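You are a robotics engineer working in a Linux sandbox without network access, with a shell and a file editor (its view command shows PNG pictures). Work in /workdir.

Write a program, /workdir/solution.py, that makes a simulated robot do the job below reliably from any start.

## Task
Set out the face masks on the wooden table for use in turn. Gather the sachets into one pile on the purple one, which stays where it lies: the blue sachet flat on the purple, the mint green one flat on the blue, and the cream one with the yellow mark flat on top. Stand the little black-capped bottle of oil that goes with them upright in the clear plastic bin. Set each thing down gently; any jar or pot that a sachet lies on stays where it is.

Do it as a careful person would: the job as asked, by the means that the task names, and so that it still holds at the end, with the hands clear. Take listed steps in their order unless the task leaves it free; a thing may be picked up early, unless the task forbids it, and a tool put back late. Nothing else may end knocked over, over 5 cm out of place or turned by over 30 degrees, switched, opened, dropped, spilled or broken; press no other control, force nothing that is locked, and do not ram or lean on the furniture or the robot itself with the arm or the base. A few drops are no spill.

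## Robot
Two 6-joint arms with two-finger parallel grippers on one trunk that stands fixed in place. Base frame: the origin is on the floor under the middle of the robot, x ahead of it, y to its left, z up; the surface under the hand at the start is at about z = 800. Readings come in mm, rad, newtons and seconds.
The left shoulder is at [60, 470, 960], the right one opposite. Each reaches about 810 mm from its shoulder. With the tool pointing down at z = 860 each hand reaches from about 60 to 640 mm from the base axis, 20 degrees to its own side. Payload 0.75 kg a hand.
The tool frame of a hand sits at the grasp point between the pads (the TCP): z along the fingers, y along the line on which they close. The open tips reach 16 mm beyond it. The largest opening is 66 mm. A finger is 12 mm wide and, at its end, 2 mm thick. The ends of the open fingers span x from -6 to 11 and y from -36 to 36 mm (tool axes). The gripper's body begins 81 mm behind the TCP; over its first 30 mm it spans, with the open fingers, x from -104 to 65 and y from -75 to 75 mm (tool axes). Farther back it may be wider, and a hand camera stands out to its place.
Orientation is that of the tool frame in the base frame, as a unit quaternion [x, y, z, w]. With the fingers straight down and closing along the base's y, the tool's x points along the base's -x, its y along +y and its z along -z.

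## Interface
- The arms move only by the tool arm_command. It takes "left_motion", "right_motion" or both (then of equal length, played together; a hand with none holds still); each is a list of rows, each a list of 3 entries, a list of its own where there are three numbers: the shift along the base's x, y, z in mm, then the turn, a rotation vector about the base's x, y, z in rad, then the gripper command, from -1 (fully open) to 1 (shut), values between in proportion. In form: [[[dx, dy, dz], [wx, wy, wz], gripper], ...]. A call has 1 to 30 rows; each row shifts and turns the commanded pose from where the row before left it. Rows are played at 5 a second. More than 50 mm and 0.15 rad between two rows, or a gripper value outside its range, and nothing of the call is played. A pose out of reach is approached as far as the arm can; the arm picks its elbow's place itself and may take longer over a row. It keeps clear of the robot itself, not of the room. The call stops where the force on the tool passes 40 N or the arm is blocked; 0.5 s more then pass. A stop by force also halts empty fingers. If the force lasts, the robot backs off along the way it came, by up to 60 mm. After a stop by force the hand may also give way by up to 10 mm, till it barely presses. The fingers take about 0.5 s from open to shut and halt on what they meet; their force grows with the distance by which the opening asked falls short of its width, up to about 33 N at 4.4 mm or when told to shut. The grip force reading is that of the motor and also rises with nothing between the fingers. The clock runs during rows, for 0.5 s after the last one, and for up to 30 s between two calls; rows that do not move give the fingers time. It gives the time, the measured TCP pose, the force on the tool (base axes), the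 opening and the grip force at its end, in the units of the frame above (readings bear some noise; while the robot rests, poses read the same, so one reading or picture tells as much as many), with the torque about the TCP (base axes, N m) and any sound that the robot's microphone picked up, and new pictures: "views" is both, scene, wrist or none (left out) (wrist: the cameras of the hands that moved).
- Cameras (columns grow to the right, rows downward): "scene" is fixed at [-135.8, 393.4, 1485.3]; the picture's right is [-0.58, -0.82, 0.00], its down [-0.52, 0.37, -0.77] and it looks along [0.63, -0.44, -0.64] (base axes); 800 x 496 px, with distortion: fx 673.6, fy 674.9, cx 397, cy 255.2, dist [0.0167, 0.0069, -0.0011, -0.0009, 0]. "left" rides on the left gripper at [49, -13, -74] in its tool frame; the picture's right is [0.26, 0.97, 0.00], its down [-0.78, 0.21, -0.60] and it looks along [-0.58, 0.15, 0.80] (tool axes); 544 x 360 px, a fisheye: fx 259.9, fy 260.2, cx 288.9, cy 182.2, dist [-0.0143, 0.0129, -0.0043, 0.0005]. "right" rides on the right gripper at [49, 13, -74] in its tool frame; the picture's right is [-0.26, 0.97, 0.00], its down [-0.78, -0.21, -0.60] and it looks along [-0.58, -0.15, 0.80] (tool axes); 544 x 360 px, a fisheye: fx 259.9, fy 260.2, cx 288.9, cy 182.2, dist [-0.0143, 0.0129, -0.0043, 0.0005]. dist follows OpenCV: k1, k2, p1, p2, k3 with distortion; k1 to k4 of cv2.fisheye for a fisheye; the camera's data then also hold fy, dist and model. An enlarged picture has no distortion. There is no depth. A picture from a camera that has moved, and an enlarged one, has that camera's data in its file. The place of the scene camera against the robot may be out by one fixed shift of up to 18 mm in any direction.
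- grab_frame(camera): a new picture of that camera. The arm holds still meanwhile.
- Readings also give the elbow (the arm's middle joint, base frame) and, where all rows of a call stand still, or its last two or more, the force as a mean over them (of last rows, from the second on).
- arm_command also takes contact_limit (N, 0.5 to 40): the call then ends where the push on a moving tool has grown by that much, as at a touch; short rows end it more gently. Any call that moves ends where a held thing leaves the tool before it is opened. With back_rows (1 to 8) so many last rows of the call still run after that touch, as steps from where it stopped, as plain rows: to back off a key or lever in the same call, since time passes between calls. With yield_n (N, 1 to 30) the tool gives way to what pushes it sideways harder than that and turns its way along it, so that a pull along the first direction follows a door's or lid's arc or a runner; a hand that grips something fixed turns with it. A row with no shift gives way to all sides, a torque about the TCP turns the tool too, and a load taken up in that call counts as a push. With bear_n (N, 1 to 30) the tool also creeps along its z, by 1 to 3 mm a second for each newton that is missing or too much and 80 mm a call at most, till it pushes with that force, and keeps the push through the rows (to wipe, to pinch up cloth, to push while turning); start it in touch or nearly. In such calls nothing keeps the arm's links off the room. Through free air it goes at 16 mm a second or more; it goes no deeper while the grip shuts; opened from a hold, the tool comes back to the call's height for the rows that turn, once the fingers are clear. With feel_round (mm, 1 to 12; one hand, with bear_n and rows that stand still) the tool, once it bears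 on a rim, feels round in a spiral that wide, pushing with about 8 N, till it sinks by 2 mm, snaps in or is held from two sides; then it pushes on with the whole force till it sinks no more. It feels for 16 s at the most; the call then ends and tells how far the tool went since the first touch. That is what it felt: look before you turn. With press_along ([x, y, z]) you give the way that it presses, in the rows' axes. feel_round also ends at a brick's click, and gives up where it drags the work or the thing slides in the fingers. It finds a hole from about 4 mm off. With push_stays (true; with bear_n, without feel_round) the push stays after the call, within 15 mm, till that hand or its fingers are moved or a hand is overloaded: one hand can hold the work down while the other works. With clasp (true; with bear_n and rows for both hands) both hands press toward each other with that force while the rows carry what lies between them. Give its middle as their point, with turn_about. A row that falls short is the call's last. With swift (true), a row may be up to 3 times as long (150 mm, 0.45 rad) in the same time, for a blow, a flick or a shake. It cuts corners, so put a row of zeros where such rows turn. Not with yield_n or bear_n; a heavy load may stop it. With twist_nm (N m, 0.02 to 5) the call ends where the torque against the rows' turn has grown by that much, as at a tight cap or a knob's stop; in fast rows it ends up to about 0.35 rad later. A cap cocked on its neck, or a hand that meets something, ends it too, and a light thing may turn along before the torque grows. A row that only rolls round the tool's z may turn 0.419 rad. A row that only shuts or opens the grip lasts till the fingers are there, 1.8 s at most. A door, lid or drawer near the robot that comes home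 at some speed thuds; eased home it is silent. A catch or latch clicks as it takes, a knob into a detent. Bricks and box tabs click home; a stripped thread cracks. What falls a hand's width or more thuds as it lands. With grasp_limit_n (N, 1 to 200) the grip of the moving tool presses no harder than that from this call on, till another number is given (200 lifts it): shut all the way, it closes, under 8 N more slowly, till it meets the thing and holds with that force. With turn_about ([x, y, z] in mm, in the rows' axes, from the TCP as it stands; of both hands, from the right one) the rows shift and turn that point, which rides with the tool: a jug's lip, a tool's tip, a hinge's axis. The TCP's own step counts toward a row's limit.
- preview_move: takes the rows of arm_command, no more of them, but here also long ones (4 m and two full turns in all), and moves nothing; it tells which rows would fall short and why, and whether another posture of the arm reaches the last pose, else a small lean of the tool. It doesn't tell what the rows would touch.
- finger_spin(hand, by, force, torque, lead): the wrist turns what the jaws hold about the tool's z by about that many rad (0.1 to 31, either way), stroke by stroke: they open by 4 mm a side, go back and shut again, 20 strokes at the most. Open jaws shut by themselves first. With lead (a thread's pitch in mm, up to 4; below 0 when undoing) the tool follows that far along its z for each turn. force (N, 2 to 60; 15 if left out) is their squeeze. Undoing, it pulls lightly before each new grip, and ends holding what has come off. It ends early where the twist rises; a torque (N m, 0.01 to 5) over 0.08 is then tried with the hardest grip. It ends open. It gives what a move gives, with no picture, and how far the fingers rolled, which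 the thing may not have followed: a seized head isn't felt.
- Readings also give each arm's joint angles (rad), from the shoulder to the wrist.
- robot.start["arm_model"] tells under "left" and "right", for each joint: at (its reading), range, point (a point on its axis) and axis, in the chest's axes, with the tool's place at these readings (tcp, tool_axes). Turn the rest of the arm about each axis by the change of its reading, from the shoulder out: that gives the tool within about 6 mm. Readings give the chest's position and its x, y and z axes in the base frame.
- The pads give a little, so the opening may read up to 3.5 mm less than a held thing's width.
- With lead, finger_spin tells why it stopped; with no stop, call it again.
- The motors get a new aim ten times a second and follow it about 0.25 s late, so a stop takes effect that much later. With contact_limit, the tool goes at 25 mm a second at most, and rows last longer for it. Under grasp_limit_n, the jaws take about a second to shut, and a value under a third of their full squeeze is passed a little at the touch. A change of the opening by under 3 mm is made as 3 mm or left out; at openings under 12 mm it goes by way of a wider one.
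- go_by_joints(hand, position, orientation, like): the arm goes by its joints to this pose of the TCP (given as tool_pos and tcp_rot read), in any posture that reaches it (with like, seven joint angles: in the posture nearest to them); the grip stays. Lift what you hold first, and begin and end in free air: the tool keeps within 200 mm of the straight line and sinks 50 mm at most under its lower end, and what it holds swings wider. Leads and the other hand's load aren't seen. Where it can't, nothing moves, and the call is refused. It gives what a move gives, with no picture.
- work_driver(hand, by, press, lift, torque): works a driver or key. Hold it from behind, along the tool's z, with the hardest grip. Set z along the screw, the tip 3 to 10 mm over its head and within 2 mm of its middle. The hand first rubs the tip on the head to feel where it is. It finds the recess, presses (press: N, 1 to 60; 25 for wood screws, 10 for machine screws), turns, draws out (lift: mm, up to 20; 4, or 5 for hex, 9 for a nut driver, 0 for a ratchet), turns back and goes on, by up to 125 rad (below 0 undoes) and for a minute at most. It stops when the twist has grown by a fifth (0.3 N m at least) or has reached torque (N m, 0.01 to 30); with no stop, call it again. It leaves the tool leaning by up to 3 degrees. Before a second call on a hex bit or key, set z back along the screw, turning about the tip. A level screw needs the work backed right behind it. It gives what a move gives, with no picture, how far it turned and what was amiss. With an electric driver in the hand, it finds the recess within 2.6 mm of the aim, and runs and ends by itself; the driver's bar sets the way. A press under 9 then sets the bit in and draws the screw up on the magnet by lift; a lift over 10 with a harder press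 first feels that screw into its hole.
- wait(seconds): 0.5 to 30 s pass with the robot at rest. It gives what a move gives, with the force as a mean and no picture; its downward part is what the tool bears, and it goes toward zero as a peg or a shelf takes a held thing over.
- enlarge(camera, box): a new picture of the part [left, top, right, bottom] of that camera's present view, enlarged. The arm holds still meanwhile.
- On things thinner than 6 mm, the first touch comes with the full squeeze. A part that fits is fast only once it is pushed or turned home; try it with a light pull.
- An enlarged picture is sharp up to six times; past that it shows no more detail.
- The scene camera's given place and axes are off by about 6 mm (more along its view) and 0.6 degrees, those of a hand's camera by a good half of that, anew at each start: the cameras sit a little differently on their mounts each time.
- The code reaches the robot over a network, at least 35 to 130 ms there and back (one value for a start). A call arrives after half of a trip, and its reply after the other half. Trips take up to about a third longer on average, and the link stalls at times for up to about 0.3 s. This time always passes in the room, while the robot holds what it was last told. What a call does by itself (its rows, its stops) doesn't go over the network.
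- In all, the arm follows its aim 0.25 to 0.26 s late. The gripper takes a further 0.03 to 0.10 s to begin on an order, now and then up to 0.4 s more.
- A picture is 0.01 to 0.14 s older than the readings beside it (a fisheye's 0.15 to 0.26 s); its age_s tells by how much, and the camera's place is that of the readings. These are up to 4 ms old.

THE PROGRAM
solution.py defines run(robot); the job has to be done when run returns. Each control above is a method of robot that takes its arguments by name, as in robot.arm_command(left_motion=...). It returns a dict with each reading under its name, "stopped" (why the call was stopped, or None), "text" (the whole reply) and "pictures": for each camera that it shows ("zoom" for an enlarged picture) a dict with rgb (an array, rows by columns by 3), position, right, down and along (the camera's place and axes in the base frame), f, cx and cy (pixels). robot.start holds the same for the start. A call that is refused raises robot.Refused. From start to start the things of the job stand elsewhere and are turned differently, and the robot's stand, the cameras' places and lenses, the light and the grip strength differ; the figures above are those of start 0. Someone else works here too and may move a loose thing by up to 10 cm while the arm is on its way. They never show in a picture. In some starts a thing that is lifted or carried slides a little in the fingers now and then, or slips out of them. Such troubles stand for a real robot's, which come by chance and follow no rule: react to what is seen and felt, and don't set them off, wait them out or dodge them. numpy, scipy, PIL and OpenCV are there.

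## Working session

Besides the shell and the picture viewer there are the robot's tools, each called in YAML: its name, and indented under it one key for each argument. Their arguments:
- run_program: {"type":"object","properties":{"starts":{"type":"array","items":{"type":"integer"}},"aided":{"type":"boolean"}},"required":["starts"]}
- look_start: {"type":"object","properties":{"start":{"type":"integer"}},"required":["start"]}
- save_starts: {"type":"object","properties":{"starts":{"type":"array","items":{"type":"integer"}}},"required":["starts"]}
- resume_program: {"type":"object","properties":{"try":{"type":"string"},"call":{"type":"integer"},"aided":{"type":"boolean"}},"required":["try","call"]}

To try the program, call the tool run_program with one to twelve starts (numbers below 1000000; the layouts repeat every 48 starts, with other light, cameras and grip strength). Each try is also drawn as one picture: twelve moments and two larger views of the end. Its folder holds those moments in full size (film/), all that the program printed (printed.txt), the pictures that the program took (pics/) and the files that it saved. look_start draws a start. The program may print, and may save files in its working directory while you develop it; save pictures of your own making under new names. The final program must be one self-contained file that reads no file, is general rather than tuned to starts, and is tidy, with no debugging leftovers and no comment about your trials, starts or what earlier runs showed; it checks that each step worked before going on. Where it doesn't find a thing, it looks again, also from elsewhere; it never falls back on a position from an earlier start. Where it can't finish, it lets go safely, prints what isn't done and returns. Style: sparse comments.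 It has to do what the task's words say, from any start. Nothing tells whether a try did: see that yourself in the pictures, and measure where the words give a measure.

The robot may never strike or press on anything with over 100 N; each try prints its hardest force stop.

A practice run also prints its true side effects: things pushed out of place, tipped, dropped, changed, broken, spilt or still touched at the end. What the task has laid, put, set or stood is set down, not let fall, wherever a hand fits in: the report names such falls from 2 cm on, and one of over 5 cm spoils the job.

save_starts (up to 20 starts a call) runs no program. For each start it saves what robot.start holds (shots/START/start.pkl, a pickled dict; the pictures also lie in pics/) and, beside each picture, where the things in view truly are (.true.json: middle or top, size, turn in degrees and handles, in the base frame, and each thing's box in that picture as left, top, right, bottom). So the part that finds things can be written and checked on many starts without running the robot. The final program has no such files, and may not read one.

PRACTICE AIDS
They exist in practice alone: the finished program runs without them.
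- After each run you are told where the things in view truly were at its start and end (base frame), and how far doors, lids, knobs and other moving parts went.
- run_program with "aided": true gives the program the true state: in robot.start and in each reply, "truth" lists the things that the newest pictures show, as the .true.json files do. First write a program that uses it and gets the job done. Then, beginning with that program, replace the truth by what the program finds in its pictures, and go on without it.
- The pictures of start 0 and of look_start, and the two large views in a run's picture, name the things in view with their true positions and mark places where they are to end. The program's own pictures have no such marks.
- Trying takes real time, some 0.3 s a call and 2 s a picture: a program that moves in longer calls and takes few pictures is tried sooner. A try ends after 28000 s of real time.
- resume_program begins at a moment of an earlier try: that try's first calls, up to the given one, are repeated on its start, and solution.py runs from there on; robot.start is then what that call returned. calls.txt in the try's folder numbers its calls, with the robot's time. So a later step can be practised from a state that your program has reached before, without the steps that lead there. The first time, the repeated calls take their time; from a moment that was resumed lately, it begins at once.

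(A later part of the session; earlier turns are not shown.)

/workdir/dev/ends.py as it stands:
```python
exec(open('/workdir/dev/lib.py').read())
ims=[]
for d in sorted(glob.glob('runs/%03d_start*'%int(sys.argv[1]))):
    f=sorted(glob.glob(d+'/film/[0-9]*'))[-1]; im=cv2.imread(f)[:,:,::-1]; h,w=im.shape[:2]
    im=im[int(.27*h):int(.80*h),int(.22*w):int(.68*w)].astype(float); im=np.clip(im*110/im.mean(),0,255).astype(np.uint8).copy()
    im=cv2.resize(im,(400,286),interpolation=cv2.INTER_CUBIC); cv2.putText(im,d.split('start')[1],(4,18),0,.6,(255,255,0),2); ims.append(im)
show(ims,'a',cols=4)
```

run_program:
  starts: [816,548,534,537,538,539,540,549,555,562,564,571]

```text
start 816: the program ran to its end; ended at 310 s after 176 calls; force stops 0; side effects: none; picture: runs/072_start816/film.png
truly, at the start (base frame, mm): oil dropper bottle middle [400.0, 64.0, 840.0], turned -90.0 degrees; clear organiser bin top [521.0, -115.0, 803.0], turned -176.0 degrees; face mask sachet middle [370.0, -76.0, 897.0], turned -90.0 degrees; face mask sachet middle [520.0, 162.0, 802.0], turned 96.0 degrees; face mask sachet middle [580.0, 274.0, 855.0], turned -90.0 degrees; face mask sachet middle [380.0, 204.0, 855.0], turned -90.0 degrees; cotton bud pot middle [370.0, -76.0, 847.0], turned -90.0 degrees; lid middle [400.0, 64.0, 874.0], turned -90.0 degrees; clear organiser bin middle [521.0, -115.0, 837.0], turned -176.0 degrees; clay mask jar middle [380.0, 204.0, 825.0], turned -90.0 degrees; face cream jar middle [580.0, 274.0, 825.0], turned -90.0 degrees
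truly, at the end (base frame, mm): oil dropper bottle middle [527.0, -110.0, 843.0], turned -139.0 degrees; clear organiser bin top [521.0, -115.0, 803.0], turned -176.0 degrees; face mask sachet middle [532.0, 131.0, 806.0]; face mask sachet middle [520.0, 162.0, 802.0], turned 96.0 degrees; face mask sachet middle [534.0, 129.0, 810.0]; face mask sachet middle [529.0, 149.0, 814.0]; lid middle [380.0, 203.0, 848.0], turned -90.0 degrees
truly, parts that move: dial turns from 0 (shut) to 355 (open) degrees: 0 at the start, 0 to 0 on the way, 0 at the end
Done: the sachets are piled and the bottle stands in the bin.

start 548: the program ran to its end; ended at 344 s after 198 calls; force stops 0; side effects: none; picture: runs/072_start548/film.png
truly, at the start (base frame, mm): oil dropper bottle middle [344.0, -10.0, 840.0], turned -90.0 degrees; clear organiser bin top [506.0, -200.0, 803.0], turned 69.0 degrees; face mask sachet middle [314.0, -150.0, 897.0], turned -90.0 degrees; face mask sachet middle [546.0, 29.0, 802.0], turned -33.0 degrees; face mask sachet middle [524.0, 200.0, 855.0], turned -90.0 degrees; face mask sachet middle [324.0, 130.0, 855.0], turned -90.0 degrees; cotton bud pot middle [314.0, -150.0, 847.0], turned -90.0 degrees; lid middle [344.0, -10.0, 874.0], turned -90.0 degrees; clay mask jar middle [324.0, 130.0, 825.0], turned -90.0 degrees; clear organiser bin middle [506.0, -200.0, 837.0], turned 69.0 degrees; face cream jar middle [524.0, 200.0, 825.0], turned -90.0 degrees
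truly, at the end (base frame, mm): oil dropper bottle middle [514.0, -206.0, 843.0], turned -102.0 degrees; clear organiser bin top [511.0, -207.0, 803.0], turned 68.0 degrees; face mask sachet middle [546.0, 34.0, 807.0]; face mask sachet middle [546.0, 29.0, 802.0], turned -33.0 degrees; face mask sachet middle [522.0, 56.0, 810.0]; face mask sachet middle [530.0, 47.0, 814.0]
Done: the sachets are piled and the bottle stands in the bin.

start 534: the program ran to its end; ended at 351 s after 189 calls; force stops 0; side effects: none; picture: runs/072_start534/film.png
truly, at the start (base frame, mm): oil dropper bottle middle [400.0, 124.0, 840.0], turned -90.0 degrees; clear organiser bin top [517.0, -167.0, 803.0], turned 3.0 degrees; face mask sachet middle [370.0, -16.0, 897.0], turned -90.0 degrees; face mask sachet middle [535.0, 188.0, 802.0], turned 83.0 degrees; face mask sachet middle [580.0, 334.0, 855.0], turned -90.0 degrees; face mask sachet middle [380.0, 264.0, 855.0], turned -90.0 degrees; cotton bud pot middle [370.0, -16.0, 847.0], turned -90.0 degrees; lid middle [400.0, 124.0, 874.0], turned -90.0 degrees; clay mask jar middle [380.0, 264.0, 825.0], turned -90.0 degrees; clear organiser bin middle [517.0, -167.0, 837.0], turned 3.0 degrees
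truly, at the end (base frame, mm): oil dropper bottle middle [519.0, -140.0, 843.0], turned -57.0 degrees; clear organiser bin top [515.0, -168.0, 803.0], turned 3.0 degrees; face mask sachet middle [544.0, 169.0, 807.0]; face mask sachet middle [535.0, 188.0, 802.0], turned 83.0 degrees; face mask sachet middle [539.0, 182.0, 811.0]; face mask sachet middle [538.0, 195.0, 815.0]; lid middle [380.0, 264.0, 848.0], turned -90.0 degrees; clay mask jar middle [380.0, 264.0, 825.0], turned -90.0 degrees; lid middle [580.0, 334.0, 848.0], turned -90.0 degrees
Done: the sachets are piled and the bottle stands in the bin.

start 537: the program ran to its end; ended at 314 s after 178 calls; force stops 0; side effects: none; picture: runs/072_start537/film.png
truly, at the start (base frame, mm): oil dropper bottle middle [400.0, 56.0, 840.0], turned -90.0 degrees; face mask sachet middle [370.0, -84.0, 897.0], turned -90.0 degrees; face mask sachet middle [527.0, 90.0, 802.0], turned 118.0 degrees; face mask sachet middle [580.0, 266.0, 855.0], turned -90.0 degrees; face mask sachet middle [380.0, 196.0, 855.0], turned -90.0 degrees; cotton bud pot middle [370.0, -84.0, 847.0], turned -90.0 degrees; lid middle [400.0, 56.0, 874.0], turned -90.0 degrees; clay mask jar middle [380.0, 196.0, 825.0], turned -90.0 degrees; clear organiser bin middle [530.0, -134.0, 837.0], turned 0.0 degrees; face cream jar middle [580.0, 266.0, 825.0], turned -90.0 degrees
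truly, at the end (base frame, mm): oil dropper bottle middle [530.0, -129.0, 843.0], turned -140.0 degrees; clear organiser bin top [529.0, -135.0, 803.0], turned 0.0 degrees; face mask sachet middle [523.0, 83.0, 807.0]; face mask sachet middle [527.0, 90.0, 802.0], turned 118.0 degrees; face mask sachet middle [522.0, 83.0, 811.0]; face mask sachet middle [524.0, 85.0, 815.0]; lid middle [380.0, 196.0, 848.0], turned -90.0 degrees
truly, parts that move: dial turns from 0 (shut) to 355 (open) degrees: 0 at the start, 0 to 0 on the way, 0 at the end
Done: the sachets are piled and the bottle stands in the bin.

start 538: the program ran to its end; ended at 545 s after 306 calls; force stops 0; side effects: none; picture: runs/072_start538/film.png
truly, at the start (base frame, mm): oil dropper bottle middle [450.0, 149.0, 840.0], turned -90.0 degrees; clear organiser bin top [581.0, -108.0, 803.0], turned -8.0 degrees; face mask sachet middle [420.0, 9.0, 897.0], turned -90.0 degrees; face mask sachet middle [610.0, 174.0, 802.0], turned -140.0 degrees; face mask sachet middle [630.0, 359.0, 855.0], turned -90.0 degrees; face mask sachet middle [430.0, 289.0, 855.0], turned -90.0 degrees; cotton bud pot middle [420.0, 9.0, 847.0], turned -90.0 degrees; lid middle [450.0, 149.0, 874.0], turned -90.0 degrees; clay mask jar middle [430.0, 289.0, 825.0], turned -90.0 degrees; clear organiser bin middle [581.0, -108.0, 837.0], turned -8.0 degrees
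truly, at the end (base frame, mm): oil dropper bottle middle [577.0, -129.0, 843.0], turned -70.0 degrees; clear organiser bin top [581.0, -108.0, 803.0], turned -8.0 degrees; face mask sachet middle [634.0, 171.0, 807.0]; face mask sachet middle [610.0, 174.0, 802.0], turned -140.0 degrees; face mask sachet middle [617.0, 179.0, 810.0]; face mask sachet middle [611.0, 181.0, 814.0]; lid middle [430.0, 288.0, 848.0], turned -90.0 degrees; clay mask jar middle [430.0, 288.0, 825.0], turned -90.0 degrees; dial middle [0.0, -720.0, 868.0], turned to 0.0 degrees (shut 0.0, open 355.0); kitchen timer middle [0.0, -720.0, 837.0], turned -170.0 degrees
truly, parts that move: dial turns from 0 (shut) to 355 (open) degrees: 0 at the start, 0 to 0 on the way, 0 at the end
Setback: the fingers are not well round the bottle
Done: the sachets are piled and the bottle stands in the bin.

start 539: the program ran to its end; ended at 924 s after 496 calls; force stops 0; side effects: oil bottle tipped; oil bottle was dropped, not set down; picture: runs/072_start539/film.png
truly, at the start (base frame, mm): oil dropper bottle middle [450.0, 120.0, 840.0], turned -90.0 degrees; clear organiser bin top [550.0, -101.0, 803.0], turned 176.0 degrees; face mask sachet middle [420.0, -20.0, 897.0], turned -90.0 degrees; face mask sachet middle [628.0, 154.0, 802.0], turned -69.0 degrees; face mask sachet middle [630.0, 330.0, 855.0], turned -90.0 degrees; face mask sachet middle [430.0, 260.0, 855.0], turned -90.0 degrees; cotton bud pot middle [420.0, -20.0, 847.0], turned -90.0 degrees; lid middle [450.0, 120.0, 874.0], turned -90.0 degrees; clay mask jar middle [430.0, 260.0, 825.0], turned -90.0 degrees; clear organiser bin middle [550.0, -101.0, 837.0], turned 176.0 degrees; face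 cream jar middle [630.0, 330.0, 825.0], turned -90.0 degrees
truly, at the end (base frame, mm): oil dropper bottle middle [151.0, 89.0, 61.0], turned -149.0 degrees; clear organiser bin top [550.0, -101.0, 803.0], turned 176.0 degrees; face mask sachet middle [637.0, 146.0, 807.0]; face mask sachet middle [628.0, 154.0, 802.0], turned -69.0 degrees; face mask sachet middle [633.0, 157.0, 811.0]; face mask sachet middle [628.0, 153.0, 815.0]; lid middle [430.0, 260.0, 848.0], turned -90.0 degrees; dial middle [0.0, -720.0, 868.0], turned to 0.0 degrees (shut 0.0, open 355.0); clay mask jar middle [430.0, 260.0, 825.0], turned -90.0 degrees; kitchen timer middle [0.0, -720.0, 837.0], turned -170.0 degrees
truly, parts that move: dial turns from 0 (shut) to 355 (open) degrees: 0 at the start, 0 to 0 on the way, 0 at the end
Setback: the right arm stopped: stopped in row 5 (right hand): the held thing left the tool; the commanded pose is now the measured one
Setback: the bottle is not to be seen
Setback: the bottle is not to be seen
Setback: the bottle is not to be seen
Not done: the bottle does not stand in the bin

start 540: the program ran to its end; ended at 324 s after 180 calls; force stops 0; side effects: none; picture: runs/072_start540/film.png
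truly, at the start (base frame, mm): oil dropper bottle middle [400.0, -8.0, 840.0], turned -90.0 degrees; clear organiser bin top [521.0, -216.0, 803.0], turned -11.0 degrees; face mask sachet middle [370.0, -148.0, 897.0], turned -90.0 degrees; face mask sachet middle [520.0, 44.0, 802.0], turned 174.0 degrees; face mask sachet middle [580.0, 202.0, 855.0], turned -90.0 degrees; face mask sachet middle [380.0, 132.0, 855.0], turned -90.0 degrees; cotton bud pot middle [370.0, -148.0, 847.0], turned -90.0 degrees; lid middle [400.0, -8.0, 874.0], turned -90.0 degrees; clay mask jar middle [380.0, 132.0, 825.0], turned -90.0 degrees; clear organiser bin middle [521.0, -216.0, 837.0], turned -11.0 degrees; face cream jar middle [580.0, 202.0, 825.0], turned -90.0 degrees
truly, at the end (base frame, mm): oil dropper bottle middle [522.0, -214.0, 843.0], turned -131.0 degrees; clear organiser bin top [521.0, -216.0, 803.0], turned -11.0 degrees; face mask sachet middle [530.0, 69.0, 806.0]; face mask sachet middle [520.0, 44.0, 802.0], turned 174.0 degrees; face mask sachet middle [533.0, 19.0, 809.0]; face mask sachet middle [525.0, 32.0, 814.0]
Done: the sachets are piled and the bottle stands in the bin.

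start 549: the program ran to its end; ended at 318 s after 178 calls; force stops 0; side effects: none; picture: runs/072_start549/film.png
truly, at the start (base frame, mm): oil dropper bottle middle [400.0, 69.0, 840.0], turned -90.0 degrees; clear organiser bin top [527.0, -109.0, 803.0], turned 2.0 degrees; face mask sachet middle [370.0, -71.0, 897.0], turned -90.0 degrees; face mask sachet middle [536.0, 114.0, 802.0], turned 62.0 degrees; face mask sachet middle [580.0, 279.0, 855.0], turned -90.0 degrees; face mask sachet middle [380.0, 209.0, 855.0], turned -90.0 degrees; cotton bud pot middle [370.0, -71.0, 847.0], turned -90.0 degrees; lid middle [400.0, 69.0, 874.0], turned -90.0 degrees; clay mask jar middle [380.0, 209.0, 825.0], turned -90.0 degrees; clear organiser bin middle [527.0, -109.0, 837.0], turned 2.0 degrees; face cream jar middle [580.0, 279.0, 825.0], turned -90.0 degrees
truly, at the end (base frame, mm): oil dropper bottle middle [530.0, -105.0, 843.0], turned -139.0 degrees; clear organiser bin top [526.0, -110.0, 803.0], turned 2.0 degrees; face mask sachet middle [540.0, 101.0, 807.0]; face mask sachet middle [536.0, 114.0, 802.0], turned 62.0 degrees; face mask sachet middle [532.0, 111.0, 811.0]; face mask sachet middle [536.0, 111.0, 815.0]; lid middle [380.0, 209.0, 848.0], turned -90.0 degrees
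Done: the sachets are piled and the bottle stands in the bin.

start 555: the program ran to its end; ended at 326 s after 179 calls; force stops 0; side effects: none; picture: runs/072_start555/film.png
truly, at the start (base frame, mm): oil dropper bottle middle [400.0, 53.0, 840.0], turned -90.0 degrees; clear organiser bin top [522.0, -181.0, 803.0], turned -162.0 degrees; face mask sachet middle [370.0, -87.0, 897.0], turned -90.0 degrees; face mask sachet middle [661.0, 93.0, 802.0], turned -156.0 degrees; face mask sachet middle [580.0, 263.0, 855.0], turned -90.0 degrees; face mask sachet middle [380.0, 193.0, 855.0], turned -90.0 degrees; cotton bud pot middle [370.0, -87.0, 847.0], turned -90.0 degrees; lid middle [400.0, 53.0, 874.0], turned -90.0 degrees; clay mask jar middle [380.0, 193.0, 825.0], turned -90.0 degrees; clear organiser bin middle [522.0, -181.0, 837.0], turned -162.0 degrees; face cream jar middle [580.0, 263.0, 825.0], turned -90.0 degrees
truly, at the end (base frame, mm): oil dropper bottle middle [526.0, -179.0, 843.0], turned -115.0 degrees; clear organiser bin top [522.0, -181.0, 803.0], turned -162.0 degrees; face mask sachet middle [666.0, 88.0, 807.0]; face mask sachet middle [661.0, 93.0, 802.0], turned -156.0 degrees; face mask sachet middle [667.0, 87.0, 811.0]; face mask sachet middle [663.0, 88.0, 815.0]; lid middle [380.0, 190.0, 848.0], turned -90.0 degrees
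Done: the sachets are piled and the bottle stands in the bin.

start 562: the program ran to its end; ended at 362 s after 207 calls; force stops 0; side effects: none; picture: runs/072_start562/film.png
truly, at the start (base frame, mm): oil dropper bottle middle [450.0, 121.0, 840.0], turned -90.0 degrees; clear organiser bin top [562.0, -64.0, 803.0], turned 0.0 degrees; face mask sachet middle [420.0, -19.0, 897.0], turned -90.0 degrees; face mask sachet middle [605.0, 156.0, 802.0], turned -53.0 degrees; face mask sachet middle [630.0, 331.0, 855.0], turned -90.0 degrees; face mask sachet middle [430.0, 261.0, 855.0], turned -90.0 degrees; cotton bud pot middle [420.0, -19.0, 847.0], turned -90.0 degrees; clay mask jar middle [430.0, 261.0, 825.0], turned -90.0 degrees; lid middle [450.0, 121.0, 874.0], turned -90.0 degrees; face cream jar middle [630.0, 331.0, 825.0], turned -90.0 degrees; clear organiser bin middle [562.0, -64.0, 837.0], turned 0.0 degrees
truly, at the end (base frame, mm): oil dropper bottle middle [557.0, -65.0, 843.0], turned -95.0 degrees; clear organiser bin top [560.0, -66.0, 803.0], turned 1.0 degrees; face mask sachet middle [617.0, 172.0, 807.0]; face mask sachet middle [605.0, 156.0, 802.0], turned -53.0 degrees; face mask sachet middle [612.0, 165.0, 811.0]; face mask sachet middle [606.0, 165.0, 815.0]; lid middle [430.0, 259.0, 848.0], turned -90.0 degrees; dial middle [0.0, -720.0, 868.0], turned to 0.0 degrees (shut 0.0, open 355.0); clay mask jar middle [430.0, 259.0, 825.0], turned -90.0 degrees; kitchen timer middle [0.0, -720.0, 837.0], turned -170.0 degrees
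truly, parts that move: dial turns from 0 (shut) to 355 (open) degrees: 0 at the start, 0 to 0 on the way, 0 at the end
Done: the sachets are piled and the bottle stands in the bin.

start 564: the program ran to its end; ended at 343 s after 190 calls; force stops 0; side effects: none; picture: runs/072_start564/film.png
truly, at the start (base frame, mm): oil dropper bottle middle [350.0, 169.0, 840.0], turned -90.0 degrees; clear organiser bin top [465.0, -15.0, 803.0], turned 2.0 degrees; face mask sachet middle [320.0, 29.0, 897.0], turned -90.0 degrees; face mask sachet middle [575.0, 256.0, 802.0], turned 72.0 degrees; face mask sachet middle [530.0, 379.0, 855.0], turned -90.0 degrees; face mask sachet middle [330.0, 309.0, 855.0], turned -90.0 degrees; cotton bud pot middle [320.0, 29.0, 847.0], turned -90.0 degrees; clay mask jar middle [330.0, 309.0, 825.0], turned -90.0 degrees; lid middle [350.0, 169.0, 874.0], turned -90.0 degrees; clear organiser bin middle [465.0, -15.0, 837.0], turned 2.0 degrees
truly, at the end (base frame, mm): oil dropper bottle middle [459.0, 7.0, 843.0], turned -51.0 degrees; face mask sachet middle [567.0, 251.0, 807.0]; face mask sachet middle [575.0, 256.0, 802.0], turned 72.0 degrees; face mask sachet middle [566.0, 235.0, 811.0]; face mask sachet middle [573.0, 238.0, 815.0]; lid middle [330.0, 309.0, 848.0], turned -90.0 degrees; clay mask jar middle [330.0, 309.0, 825.0], turned -90.0 degrees; lid middle [530.0, 377.0, 848.0], turned -90.0 degrees; face cream jar middle [530.0, 377.0, 825.0], turned -90.0 degrees
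Done: the sachets are piled and the bottle stands in the bin.

start 571: the program ran to its end; ended at 999 s after 543 calls; force stops 0; side effects: oil bottle tipped; picture: runs/072_start571/film.png
truly, at the start (base frame, mm): oil dropper bottle middle [450.0, 121.0, 840.0], turned -90.0 degrees; clear organiser bin top [592.0, -66.0, 803.0], turned -177.0 degrees; face mask sachet middle [420.0, -19.0, 897.0], turned -90.0 degrees; face mask sachet middle [646.0, 169.0, 802.0], turned -170.0 degrees; face mask sachet middle [630.0, 331.0, 855.0], turned -90.0 degrees; face mask sachet middle [430.0, 261.0, 855.0], turned -90.0 degrees; lid middle [450.0, 121.0, 874.0], turned -90.0 degrees; cotton bud pot middle [420.0, -19.0, 847.0], turned -90.0 degrees; clay mask jar middle [430.0, 261.0, 825.0], turned -90.0 degrees; clear organiser bin middle [592.0, -66.0, 837.0], turned -177.0 degrees; face cream jar middle [630.0, 331.0, 825.0], turned -90.0 degrees
truly, at the end (base frame, mm): oil dropper bottle middle [578.0, -99.0, 819.0], turned -80.0 degrees; clear organiser bin top [592.0, -66.0, 803.0], turned -178.0 degrees; face mask sachet middle [652.0, 165.0, 807.0]; face mask sachet middle [646.0, 169.0, 802.0], turned -170.0 degrees; face mask sachet middle [645.0, 166.0, 811.0]; face mask sachet middle [644.0, 163.0, 815.0]; lid middle [430.0, 258.0, 848.0], turned -90.0 degrees; clay mask jar middle [430.0, 258.0, 825.0], turned -90.0 degrees; dial middle [0.0, -770.0, 868.0], turned to 0.0 degrees (shut 0.0, open 355.0)
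truly, parts that move: dial turns from 0 (shut) to 355 (open) degrees: 0 at the start, 0 to 0 on the way, 0 at the end
Setback: the right arm stopped: out of reach
Setback: the bottle is not to be seen
Setback: the bottle is not to be seen
Setback: the bottle is not to be seen
Not done: the bottle does not stand in the bin
```

```bash
cd /workdir && python dev/ends.py 72
```

```text
(no output)
```

View /workdir/view/a.png

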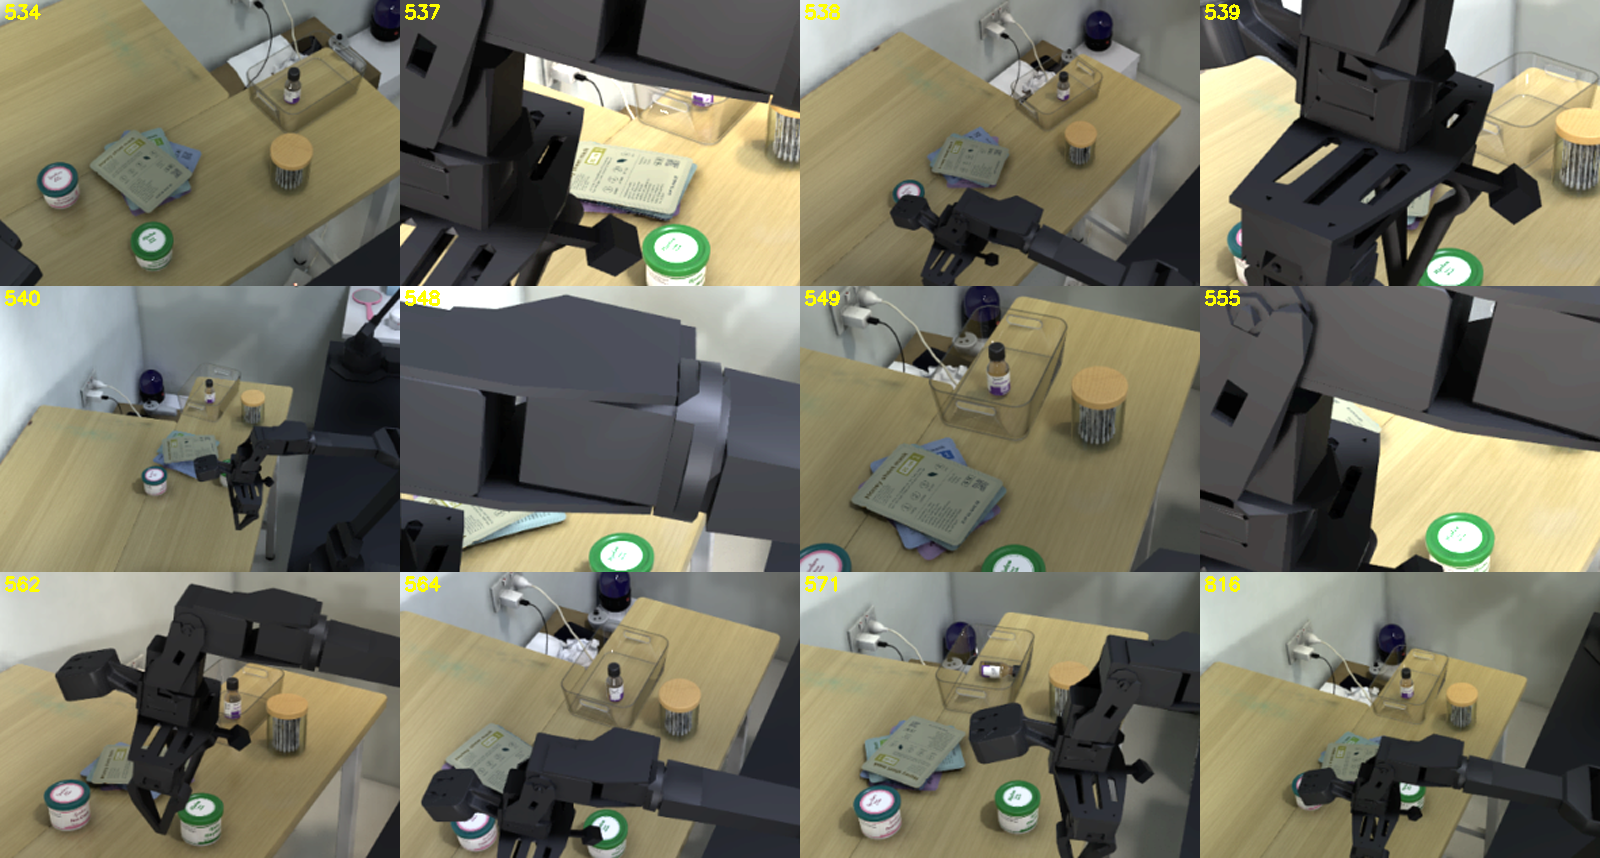

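```bash
cd /workdir && md5sum solution.py dev/final_072.py && cat src/[a-y]_*.py | md5sum && sed -n '/^Reach/,/^def viewpoints/p' src/d_plan.py && sed -n '/^class Arm/,$p' src/b_arm.py
```

```text
2a0c78e94bf75def553234fb0f46463b  solution.py
2a0c78e94bf75def553234fb0f46463b  dev/final_072.py
2a0c78e94bf75def553234fb0f46463b  -
Reach = namedtuple('Reach', 'hold heading pitch offset')
ON_THE_SPOT = np.zeros((1, 3))
IN_THE_BIN = np.array([[x, y, 0.] for x in (0, -25, 25, -50, 50) for y in (0, -25, 25)])


def lying(bottle):
    return bottle[2] > TABLE + BOTTLE_RADIUS / 2


def bottle_way(reach, place, slanted=False):
    """Waypoints down, or along the fingers, to where they are round a bottle at an offset from a place."""
    height = 28 + 12 * np.cos(reach.pitch)
    heading, pitch, offset, opening = reach.heading, reach.pitch, reach.offset + height * UP, 58
    if lying(place):
        offset, opening = np.array([height, 0, 2 + 6 * np.cos(pitch)]), 46
        heading, pitch = place[3] + reach.hold.roll % np.pi, pitch + 90 * DEG
    along = level(heading) * np.cos(pitch) - UP * np.sin(pitch)
    grip = waypoint(placed(place, offset) + TIP * along, heading, pitch, opening)
    near, far = (-85 * along, 30 * UP - 140 * along) if slanted else (90 * UP, 160 * UP)
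    return np.array([within_reach(reach.hold, shifted(grip, far)), shifted(grip, near), grip])


def reach_options(hold, pitch, place, offsets, solids, slanted):
    def work_out(reach):
        return way_cost(hold, np.r_[bottle_way(reach, place, slanted), bottle_way(reach, place)[1::-1]], solids), reach

    ahead = bearing(hold.side, place)
    return [(abs(aside) / 25 + norm(offset) / 8, partial(work_out, Reach(hold, ahead + aside * DEG, pitch, offset)))
            for aside, offset in product([0] if lying(place) else range(-90, 91, 15), offsets)]


def plan_put(take, goal, offsets, solids):
    found = cheapest(reach_options(take.hold, take.pitch, goal, offsets, solids, False))
    if not found:
        raise Trouble('there is no way to set the bottle down')
    return found[0][1]


def plan_bottle(foot, goal, offsets, solids, failed=()):
    """The cost of taking the bottle to a goal, and how to reach for it."""
    def work_out(hold, pitch):
        takes = cheapest(reach_options(hold, pitch, foot, ON_THE_SPOT, solids, True))
        puts = cheapest(reach_options(hold, pitch, goal, offsets, solids, False)) if takes else []
        if not puts:
            return np.inf, None
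        (take_cost, take), (put_cost, put) = takes[0], puts[0]
        cost = carry(hold, bottle_way(take, foot)[0], bottle_way(put, goal)[0], solids)[0]
        repeats = sum(old.hold == hold and old.pitch == pitch for old in failed)
        return take_cost + put_cost + cost + 6 * repeats, take

    rolls, pitches = (0, np.pi), (85, 72, 60, 50, 40)
    if lying(goal):
        rolls, pitches = (0, np.pi, np.pi / 2, -np.pi / 2), (0, -18, 18)
    elif lying(foot):
        pitches = (60, 50, 40) if offsets is IN_THE_BIN else (60, 50, 40, 32, 25)
    found = cheapest([(1.5 * rank + abs(roll), partial(work_out, Hold(side, roll), pitch * DEG))
                      for side, roll, (rank, pitch) in product(SHOULDER, rolls, enumerate(pitches))])
    return found[0] if found else (np.inf, None)


def plan_relay(foot, goal, spots, solids, failed):
    """The cost, a reach and a free place at which to leave the bottle: for the other hand, or, if fallen, turned."""
    def work_out(stop, onward, offsets):
        cost, reach = plan_bottle(foot, stop, ON_THE_SPOT, solids, failed)
        if np.isfinite(cost):
            cost += plan_bottle(stop, onward, offsets, solids)[0]
        return cost, (reach, stop)

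    room = np.array([clearance(spot + [[0, 0, 5], [0, 0, 45]], solids) for spot in spots])
    spots, room = spots[room > 38], room[room > 38]
    stretch = np.maximum(*(norm(spots - shoulder) for shoulder in SHOULDER.values()))
    options = []
    for rank, spot in enumerate(spots[np.argsort(stretch - 4 * room)[:40:4]]):
        options.append((5 * rank, partial(work_out, np.r_[spot, 0], goal, IN_THE_BIN)))
        for yaw in np.array([180, 135, 225, 90, 270]) * DEG if lying(foot) else ():
            stop = np.r_[spot + BOTTLE_RADIUS * UP - BOTTLE_HEIGHT / 2 * level(yaw), yaw]
            options.append((5 * rank + 40, partial(work_out, stop, np.r_[spot, 0], ON_THE_SPOT)))
    found = cheapest(options)
    return (found[0][0], *found[0][1]) if found else (np.inf, None, None)


def viewpoints(side, target, distance):
class Arm:
    """One arm. Its joints truly stand `offsets` beyond their readings, and the hand a further `slack` away."""

    def __init__(self, robot, side):
        self.robot, self.side, self.reading = robot, side, robot.start
        self.offsets, self.slack, self.opening, self.wood_hues = np.zeros(6), np.zeros(3), 66., []
        self.forget_aim()

    def forget_aim(self):
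        self.aim, self.trend, self.bias, self.anchored = self.read_pose(), np.zeros(6), np.zeros(6), False

    def anchor(self):
        """Rows count from the commanded pose, which only a move by the joints makes known exactly."""
        tcp, axes = self.read_pose()
        inward = -level(bearing(self.side, tcp))
        for goal in (tcp + 20 * UP, tcp + 10 * UP + 20 * inward, tcp + 35 * inward, tcp):
            with suppress(self.robot.Refused):
                self.reading = self.robot.go_by_joints(
                    hand=self.side, position=goal.tolist(), orientation=Rotation.from_matrix(axes).as_quat().tolist(),
                    like=self.read('joint angles').tolist())
                self.aim, self.anchored = (goal, axes), True
                return

    def read(self, name):
        return np.array(self.reading[f'{self.side}_{name}'], float)

    def read_pose(self):
        return self.read('tool_pos'), Rotation.from_quat(self.read('tcp_rot')).as_matrix()

    def true_pose(self):
        tcp, axes = forward(self.side, self.joints + self.offsets)
        return tcp + self.slack, axes

    def point(self, hold):
        """The waypoint at which the hand is."""
        tcp, axes = self.true_pose()
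        _, across, along = (axes @ about(2, -hold.roll)).T
        heading = np.arctan2(-across[0], across[1])
        return waypoint(tcp + TIP * along, heading, np.arctan2(-along[2], along @ level(heading)), self.opening)

    @property
    def joints(self):
        return np.delete(self.read('joint angles'), 2)

    def lag(self, q):
        """How far friction and weight leave each joint from its command, given the way it last moved."""
        elbow, wrist, axes = links(self.side, q)
        weight = (wrist + 80 * axes[:, 2] - [SHOULDER[self.side], elbow]) @ level(q[0] * SENSE[self.side][0])
        rising = np.array([-3.3, .022 * weight[0] - 6, 0, -4, -4, -4])
        falling = np.array([2.5, .09 * weight[0], .036 * weight[1] + 5, 2.5, 2.5, 2.5])
        return (rising * (1 + self.trend) + falling * (1 - self.trend)) / 2000 + self.bias

    def play(self, aims):
        """Leads the command through a list of (tcp, axes, opening)."""
        steps, rows, (tcp, axes) = [], [], self.aim
        for goal, goal_axes, opening in aims:
            shift, swing = goal - tcp, turn_of(goal_axes @ axes.T)
            count = int(max(norm(shift) / 48, norm(swing) / .145)) + 1
            steps += [(tcp + shift * t, turn(swing * t) @ axes, opening) for t in np.arange(1, count + 1) / count]
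            rows += [[(shift / count).tolist(), (swing / count).tolist(), float(1 - opening / 33)]] * count
            tcp, axes = goal, goal_axes
        done = min(len(rows), 30)
        anchored, self.anchored = self.anchored, False
        self.reading = self.robot.arm_command(**{self.side + '_motion': rows[:done]})
        self.aim, self.opening, stop = steps[done - 1][:2], steps[done - 1][2], self.reading['stopped']
        # A pad of a light pinch may lose touch for a moment, which the robot takes for a lost hold.
        unloaded = self.opening == PINCH and re.search(r'row (\d+).*left the tool', stop or '')
        if unloaded:
            self.trend, done = np.array([0., 1, 1, 0, 0, 0]), int(unloaded[1])
            self.aim = forward(self.side, self.joints - self.lag(self.joints) + self.bias)
        elif stop or 'out of reach' in self.reading['text']:
            self.forget_aim()
            raise Trouble(f"the {self.side} arm stopped: {stop or 'out of reach'}")
        else:
            self.anchored = anchored
        if steps[done:]:
            self.play(steps[done:])

    def follow(self, path, openings):
        aims, before = [], self.joints
        for q, opening in zip(path, openings):
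            self.trend, before = np.clip(self.trend + (q - before) / .002, -1, 1), q
            aims.append((*forward(self.side, q - self.lag(q)), opening))
        self.play(aims)

    def settle(self, q):
        goal, goal_axes = forward(self.side, q)
        for _ in range(2):
            tcp, axes = forward(self.side, self.joints)
            if norm(tcp - goal) < 1.8 and norm(turn_of(axes @ goal_axes.T)) < .02:
                break
            miss = np.clip(self.joints - q, -.015, .015)
            self.bias += .7 * miss * (np.abs(self.trend) > .9)
            self.follow([q], [self.opening])

    def solve(self, hold, way):
        tcp, axes = poses(hold, way)
        joints, span = inverse(self.side, tcp - self.slack, axes)
        joints = joints - self.offsets
        joints[..., 2] = np.maximum(joints[..., 2], ELBOW_SKEW + .12)
        if span.max() > 606 or (joints < LOW).any() or (joints > HIGH).any():
            raise Trouble(f'the {self.side} arm cannot take up a planned pose')
        return joints

    def go(self, hold, way, step=12., exact=False):
        """Goes along waypoints, the first being about where the hand is."""
        way = refine(way, step, step / 200)
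        counts = np.abs(np.diff(self.solve(hold, way), axis=0)).max(1) // .12 + 1
        way = np.concatenate([way[:1]] + [np.linspace(a, b, int(n) + 1)[1:] for a, b, n in zip(way, way[1:], counts)])
        path = self.solve(hold, way)
        if np.abs(np.diff(np.r_[[self.joints], path], axis=0)).max() > .6:
            raise Trouble(f'the {self.side} wrist would have to flip')
        self.follow(path[1:], way[1:, 5])
        if exact:
            self.settle(path[-1])

    def swing(self, goal, opening, solids):
        """Goes by the joints, with the shoulder raised on the way as far as is needed to clear things."""
        if not self.anchored:
            self.anchor()
        count = int(np.abs(goal - self.joints).max() / .09) + 3
        straight, arch = np.linspace(self.joints, goal, count), np.sin(np.linspace(0, np.pi, count)) ** .6
        paths = [straight - np.outer(arch, [0, lift, 0, 0, 0, 0]) for lift in (.4, 0, .12, .25)]
        costs = [room_cost(self.side, path + self.offsets, np.full(count, 66.), solids, 45) for path in paths]
        path = paths[np.argmin(np.add(costs, [.3, 0, .1, .2]))]
        self.bias[:], self.slack[:] = 0, 0
        self.follow(path[1:], np.linspace(self.opening, opening, count)[1:])

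    def shift(self, vector, step):
        """Moves straight on from the last command, whatever the arm's lag."""
        (tcp, axes), count = self.aim, int(norm(vector) / step) + 1
        self.play([(tcp + vector * t, axes, self.opening) for t in np.arange(1, count + 1) / count])

    def grip(self, opening, rows=4):
        self.play([(*self.aim, value) for value in np.linspace(self.opening, opening, rows + 1)[1:]])

    def pinch(self):
        self.grip(PINCH, 1)
        for _ in range(2):
            if self.read('finger_force') > 10:
                self.grip(8, 1)
                self.grip(PINCH, 1)
        self.pause()
        if self.read('width') > PINCH + 2:
            raise Trouble('the fingers have not closed on the sachet')

    def lower(self, hold, point, step=7.):
        """Goes down in steps to a little below a waypoint, or till the hand is held up; tells the height left."""
        left = self.point(hold)[2] - point[2]
        last = shifted(point, left * UP)
        for height in np.arange(left - step, -2 * step, -step):
            way = np.array([last, shifted(point, height * UP)])
            self.go(hold, way, step / 2)
            last, left = way[1], self.point(hold)[2] - point[2]
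            if left > height + 11:
                break
        return left

    def release(self):
        self.grip(self.read('width') + 2, 1)
        self.grip(58, 6)
        self.shift(130 * UP, 8)

    def pause(self, seconds=.5):
        self.reading = self.robot.wait(seconds=seconds)
        if self.reading['stopped']:
            self.forget_aim()

    def shoot(self):
        self.pause()
        return Shot(self.robot.grab_frame(camera=self.side)['pictures'][self.side], self)
```

```bash
cd /workdir && for s in 539 571; do echo == $s; ls runs/072_start$s/film | tr '\n' ' '; echo; sed -n '165,235p' runs/072_start$s/calls.txt | awk '{printf "%s:%s:%s ", $1, int($2), substr($4,1,1)}'; echo; ls runs/072_start$s/pics | grep png | sort -n | sed -n '28,56p' | sed 's/.png//' | tr '\n' ' '; echo; done
```

```text
== 539
00_0s.png 01_46s.png 02_69s.png 03_109s.png 04_159s.png 05_201s.png 06_290s.png 07_364s.png 08_514s.png 09_709s.png 10_789s.png 11_924s.png 
165:303:a 166:304:a 167:305:a 168:306:a 169:308:a 170:309:a 171:310:a 172:311:a 173:313:a 174:314:a 175:315:a 176:316:a 177:317:a 178:319:a 179:321:a 180:325:a 181:327:a 182:328:w 183:328:g 184:335:a 185:340:a 186:341:w 187:341:g 188:344:a 189:345:w 190:345:g 191:349:a 192:350:a 193:352:a 194:353:w 195:355:a 196:357:a 197:360:a 198:362:a 199:363:g 200:367:a 201:368:w 202:368:g 203:371:a 204:372:w 205:372:g 206:376:a 207:377:w 208:377:g 209:380:a 210:381:w 211:382:g 212:386:a 213:387:w 214:387:g 215:389:a 216:390:w 217:390:g 218:393:a 219:394:w 220:394:g 221:399:a 222:400:w 223:400:g 224:404:a 225:405:w 226:405:g 227:410:a 228:411:w 229:411:g 230:414:a 231:415:w 232:415:g 233:418:a 234:419:w 235:419:g 
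150_left 158_left 163_right 166_right 169_right 174_left 178_left 183_left 194_left 217_left 221_right 225_right 238_right 241_right 244_right 247_right 251_right 254_right 257_right 260_right 263_right 267_right 270_right 273_right 276_right 280_right 284_left 287_left 292_right 
== 571
00_0s.png 01_48s.png 02_83s.png 03_111s.png 04_158s.png 05_228s.png 06_324s.png 07_451s.png 08_628s.png 09_737s.png 10_865s.png 11_999s.png 
165:304:a 166:305:a 167:306:a 168:308:a 169:309:a 170:310:a 171:311:a 172:312:a 173:314:a 174:315:a 175:316:a 176:317:a 177:318:a 178:321:a 179:323:a 180:327:a 181:329:a 182:330:w 183:330:g 184:336:a 185:341:a 186:342:w 187:342:g 188:345:a 189:346:w 190:346:g 191:350:a 192:350:a 193:352:a 194:354:a 195:355:w 196:359:a 197:363:a 198:364:w 199:364:g 200:368:a 201:369:a 202:370:a 203:371:a 204:372:a 205:374:a 206:375:a 207:376:a 208:377:a 209:378:a 210:380:a 211:382:a 212:385:a 213:388:a 214:389:g 215:391:a 216:392:w 217:392:g 218:394:a 219:395:w 220:395:g 221:399:a 222:400:w 223:400:g 224:404:a 225:405:w 226:405:g 227:408:a 228:409:w 229:409:g 230:414:a 231:415:w 232:415:g 233:418:a 234:419:w 235:419:g 
152_left 161_left 165_left 168_left 172_right 176_right 181_left 185_left 194_left 217_left 222_right 225_right 235_right 254_right 257_right 260_right 264_right 267_right 270_right 273_right 276_right 280_right 283_right 286_right 289_right 293_right 296_right 299_right 302_right 
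```

```bash
cd /workdir; md5sum solution.py dev/final_072.py; ls src dev; wc -l src/*; cat runs/072_start539/printed.txt; cat runs/072_start571/printed.txt
```

```text
2a0c78e94bf75def553234fb0f46463b  solution.py
2a0c78e94bf75def553234fb0f46463b  dev/final_072.py
dev:
aid.py
arc.py
arc2.py
arm.py
base.py
bfalse.py
bite.py
bpics.py
bpics2.py
brute.py
brute2.py
bs.npy
bseek.py
bsurvey.py
bsurvey2.py
calls.py
casts.npy
casts.py
deep.py
e1.py
e2.py
e3.py
e4.py
e5.py
e6.py
ed.py
ends.py
fallen.py
fallen2.py
fallen3.py
final_058.py
final_067.py
final_072.py
fits.py
fitstat.py
fitstat2.py
fitstat3.py
fspan.py
gaps.py
giveup.py
gscore.py
hangs.py
heldpics.py
hook.py
justbottle.py
l1.py
l2.py
lagdata.py
layend.py
laystat.py
ld.py
lib.py
limit.py
mk.sh
nobottle.py
offs.py
only_blue.py
only_bottle.py
only_survey.py
pivot.py
plans.py
rel.py
room0.py
room1.py
room2.py
seefilm.py
seepics.py
shift.py
side.py
soft.py
spy.py
spy_arc.py
spy_bite.py
spy_nudge.py
src_015
src_019
src_022
src_030
src_033
src_039
src_047
src_057
src_058
src_067
stages.py
stages_fast.py
stagestat.py
strict.pkl
strict.py
survey_err.py
tb.py
theld.py
tlying.py
top.py
topple.py
tp2.py
tplan.py
tplan_pre.py
track.py
tsurvey.py
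vis.py
whyplan.py
whyseek.py
wood.npy
woodstat.py
woodstat2.py
x1.py
x2.py

src:
a_geom.py
b_arm.py
c_vision.py
c_world.py
c_x_search.py
d_plan.py
e_job.py
  133 src/a_geom.py
  179 src/b_arm.py
  212 src/c_vision.py
   82 src/c_world.py
  113 src/c_x_search.py
  400 src/d_plan.py
  467 src/e_job.py
 1586 total
Setback: the right arm stopped: stopped in row 5 (right hand): the held thing left the tool; the commanded pose is now the measured one
Setback: the bottle is not to be seen
Setback: the bottle is not to be seen
Setback: the bottle is not to be seen
Not done: the bottle does not stand in the bin
Setback: the right arm stopped: out of reach
Setback: the bottle is not to be seen
Setback: the bottle is not to be seen
Setback: the bottle is not to be seen
Not done: the bottle does not stand in the bin
```

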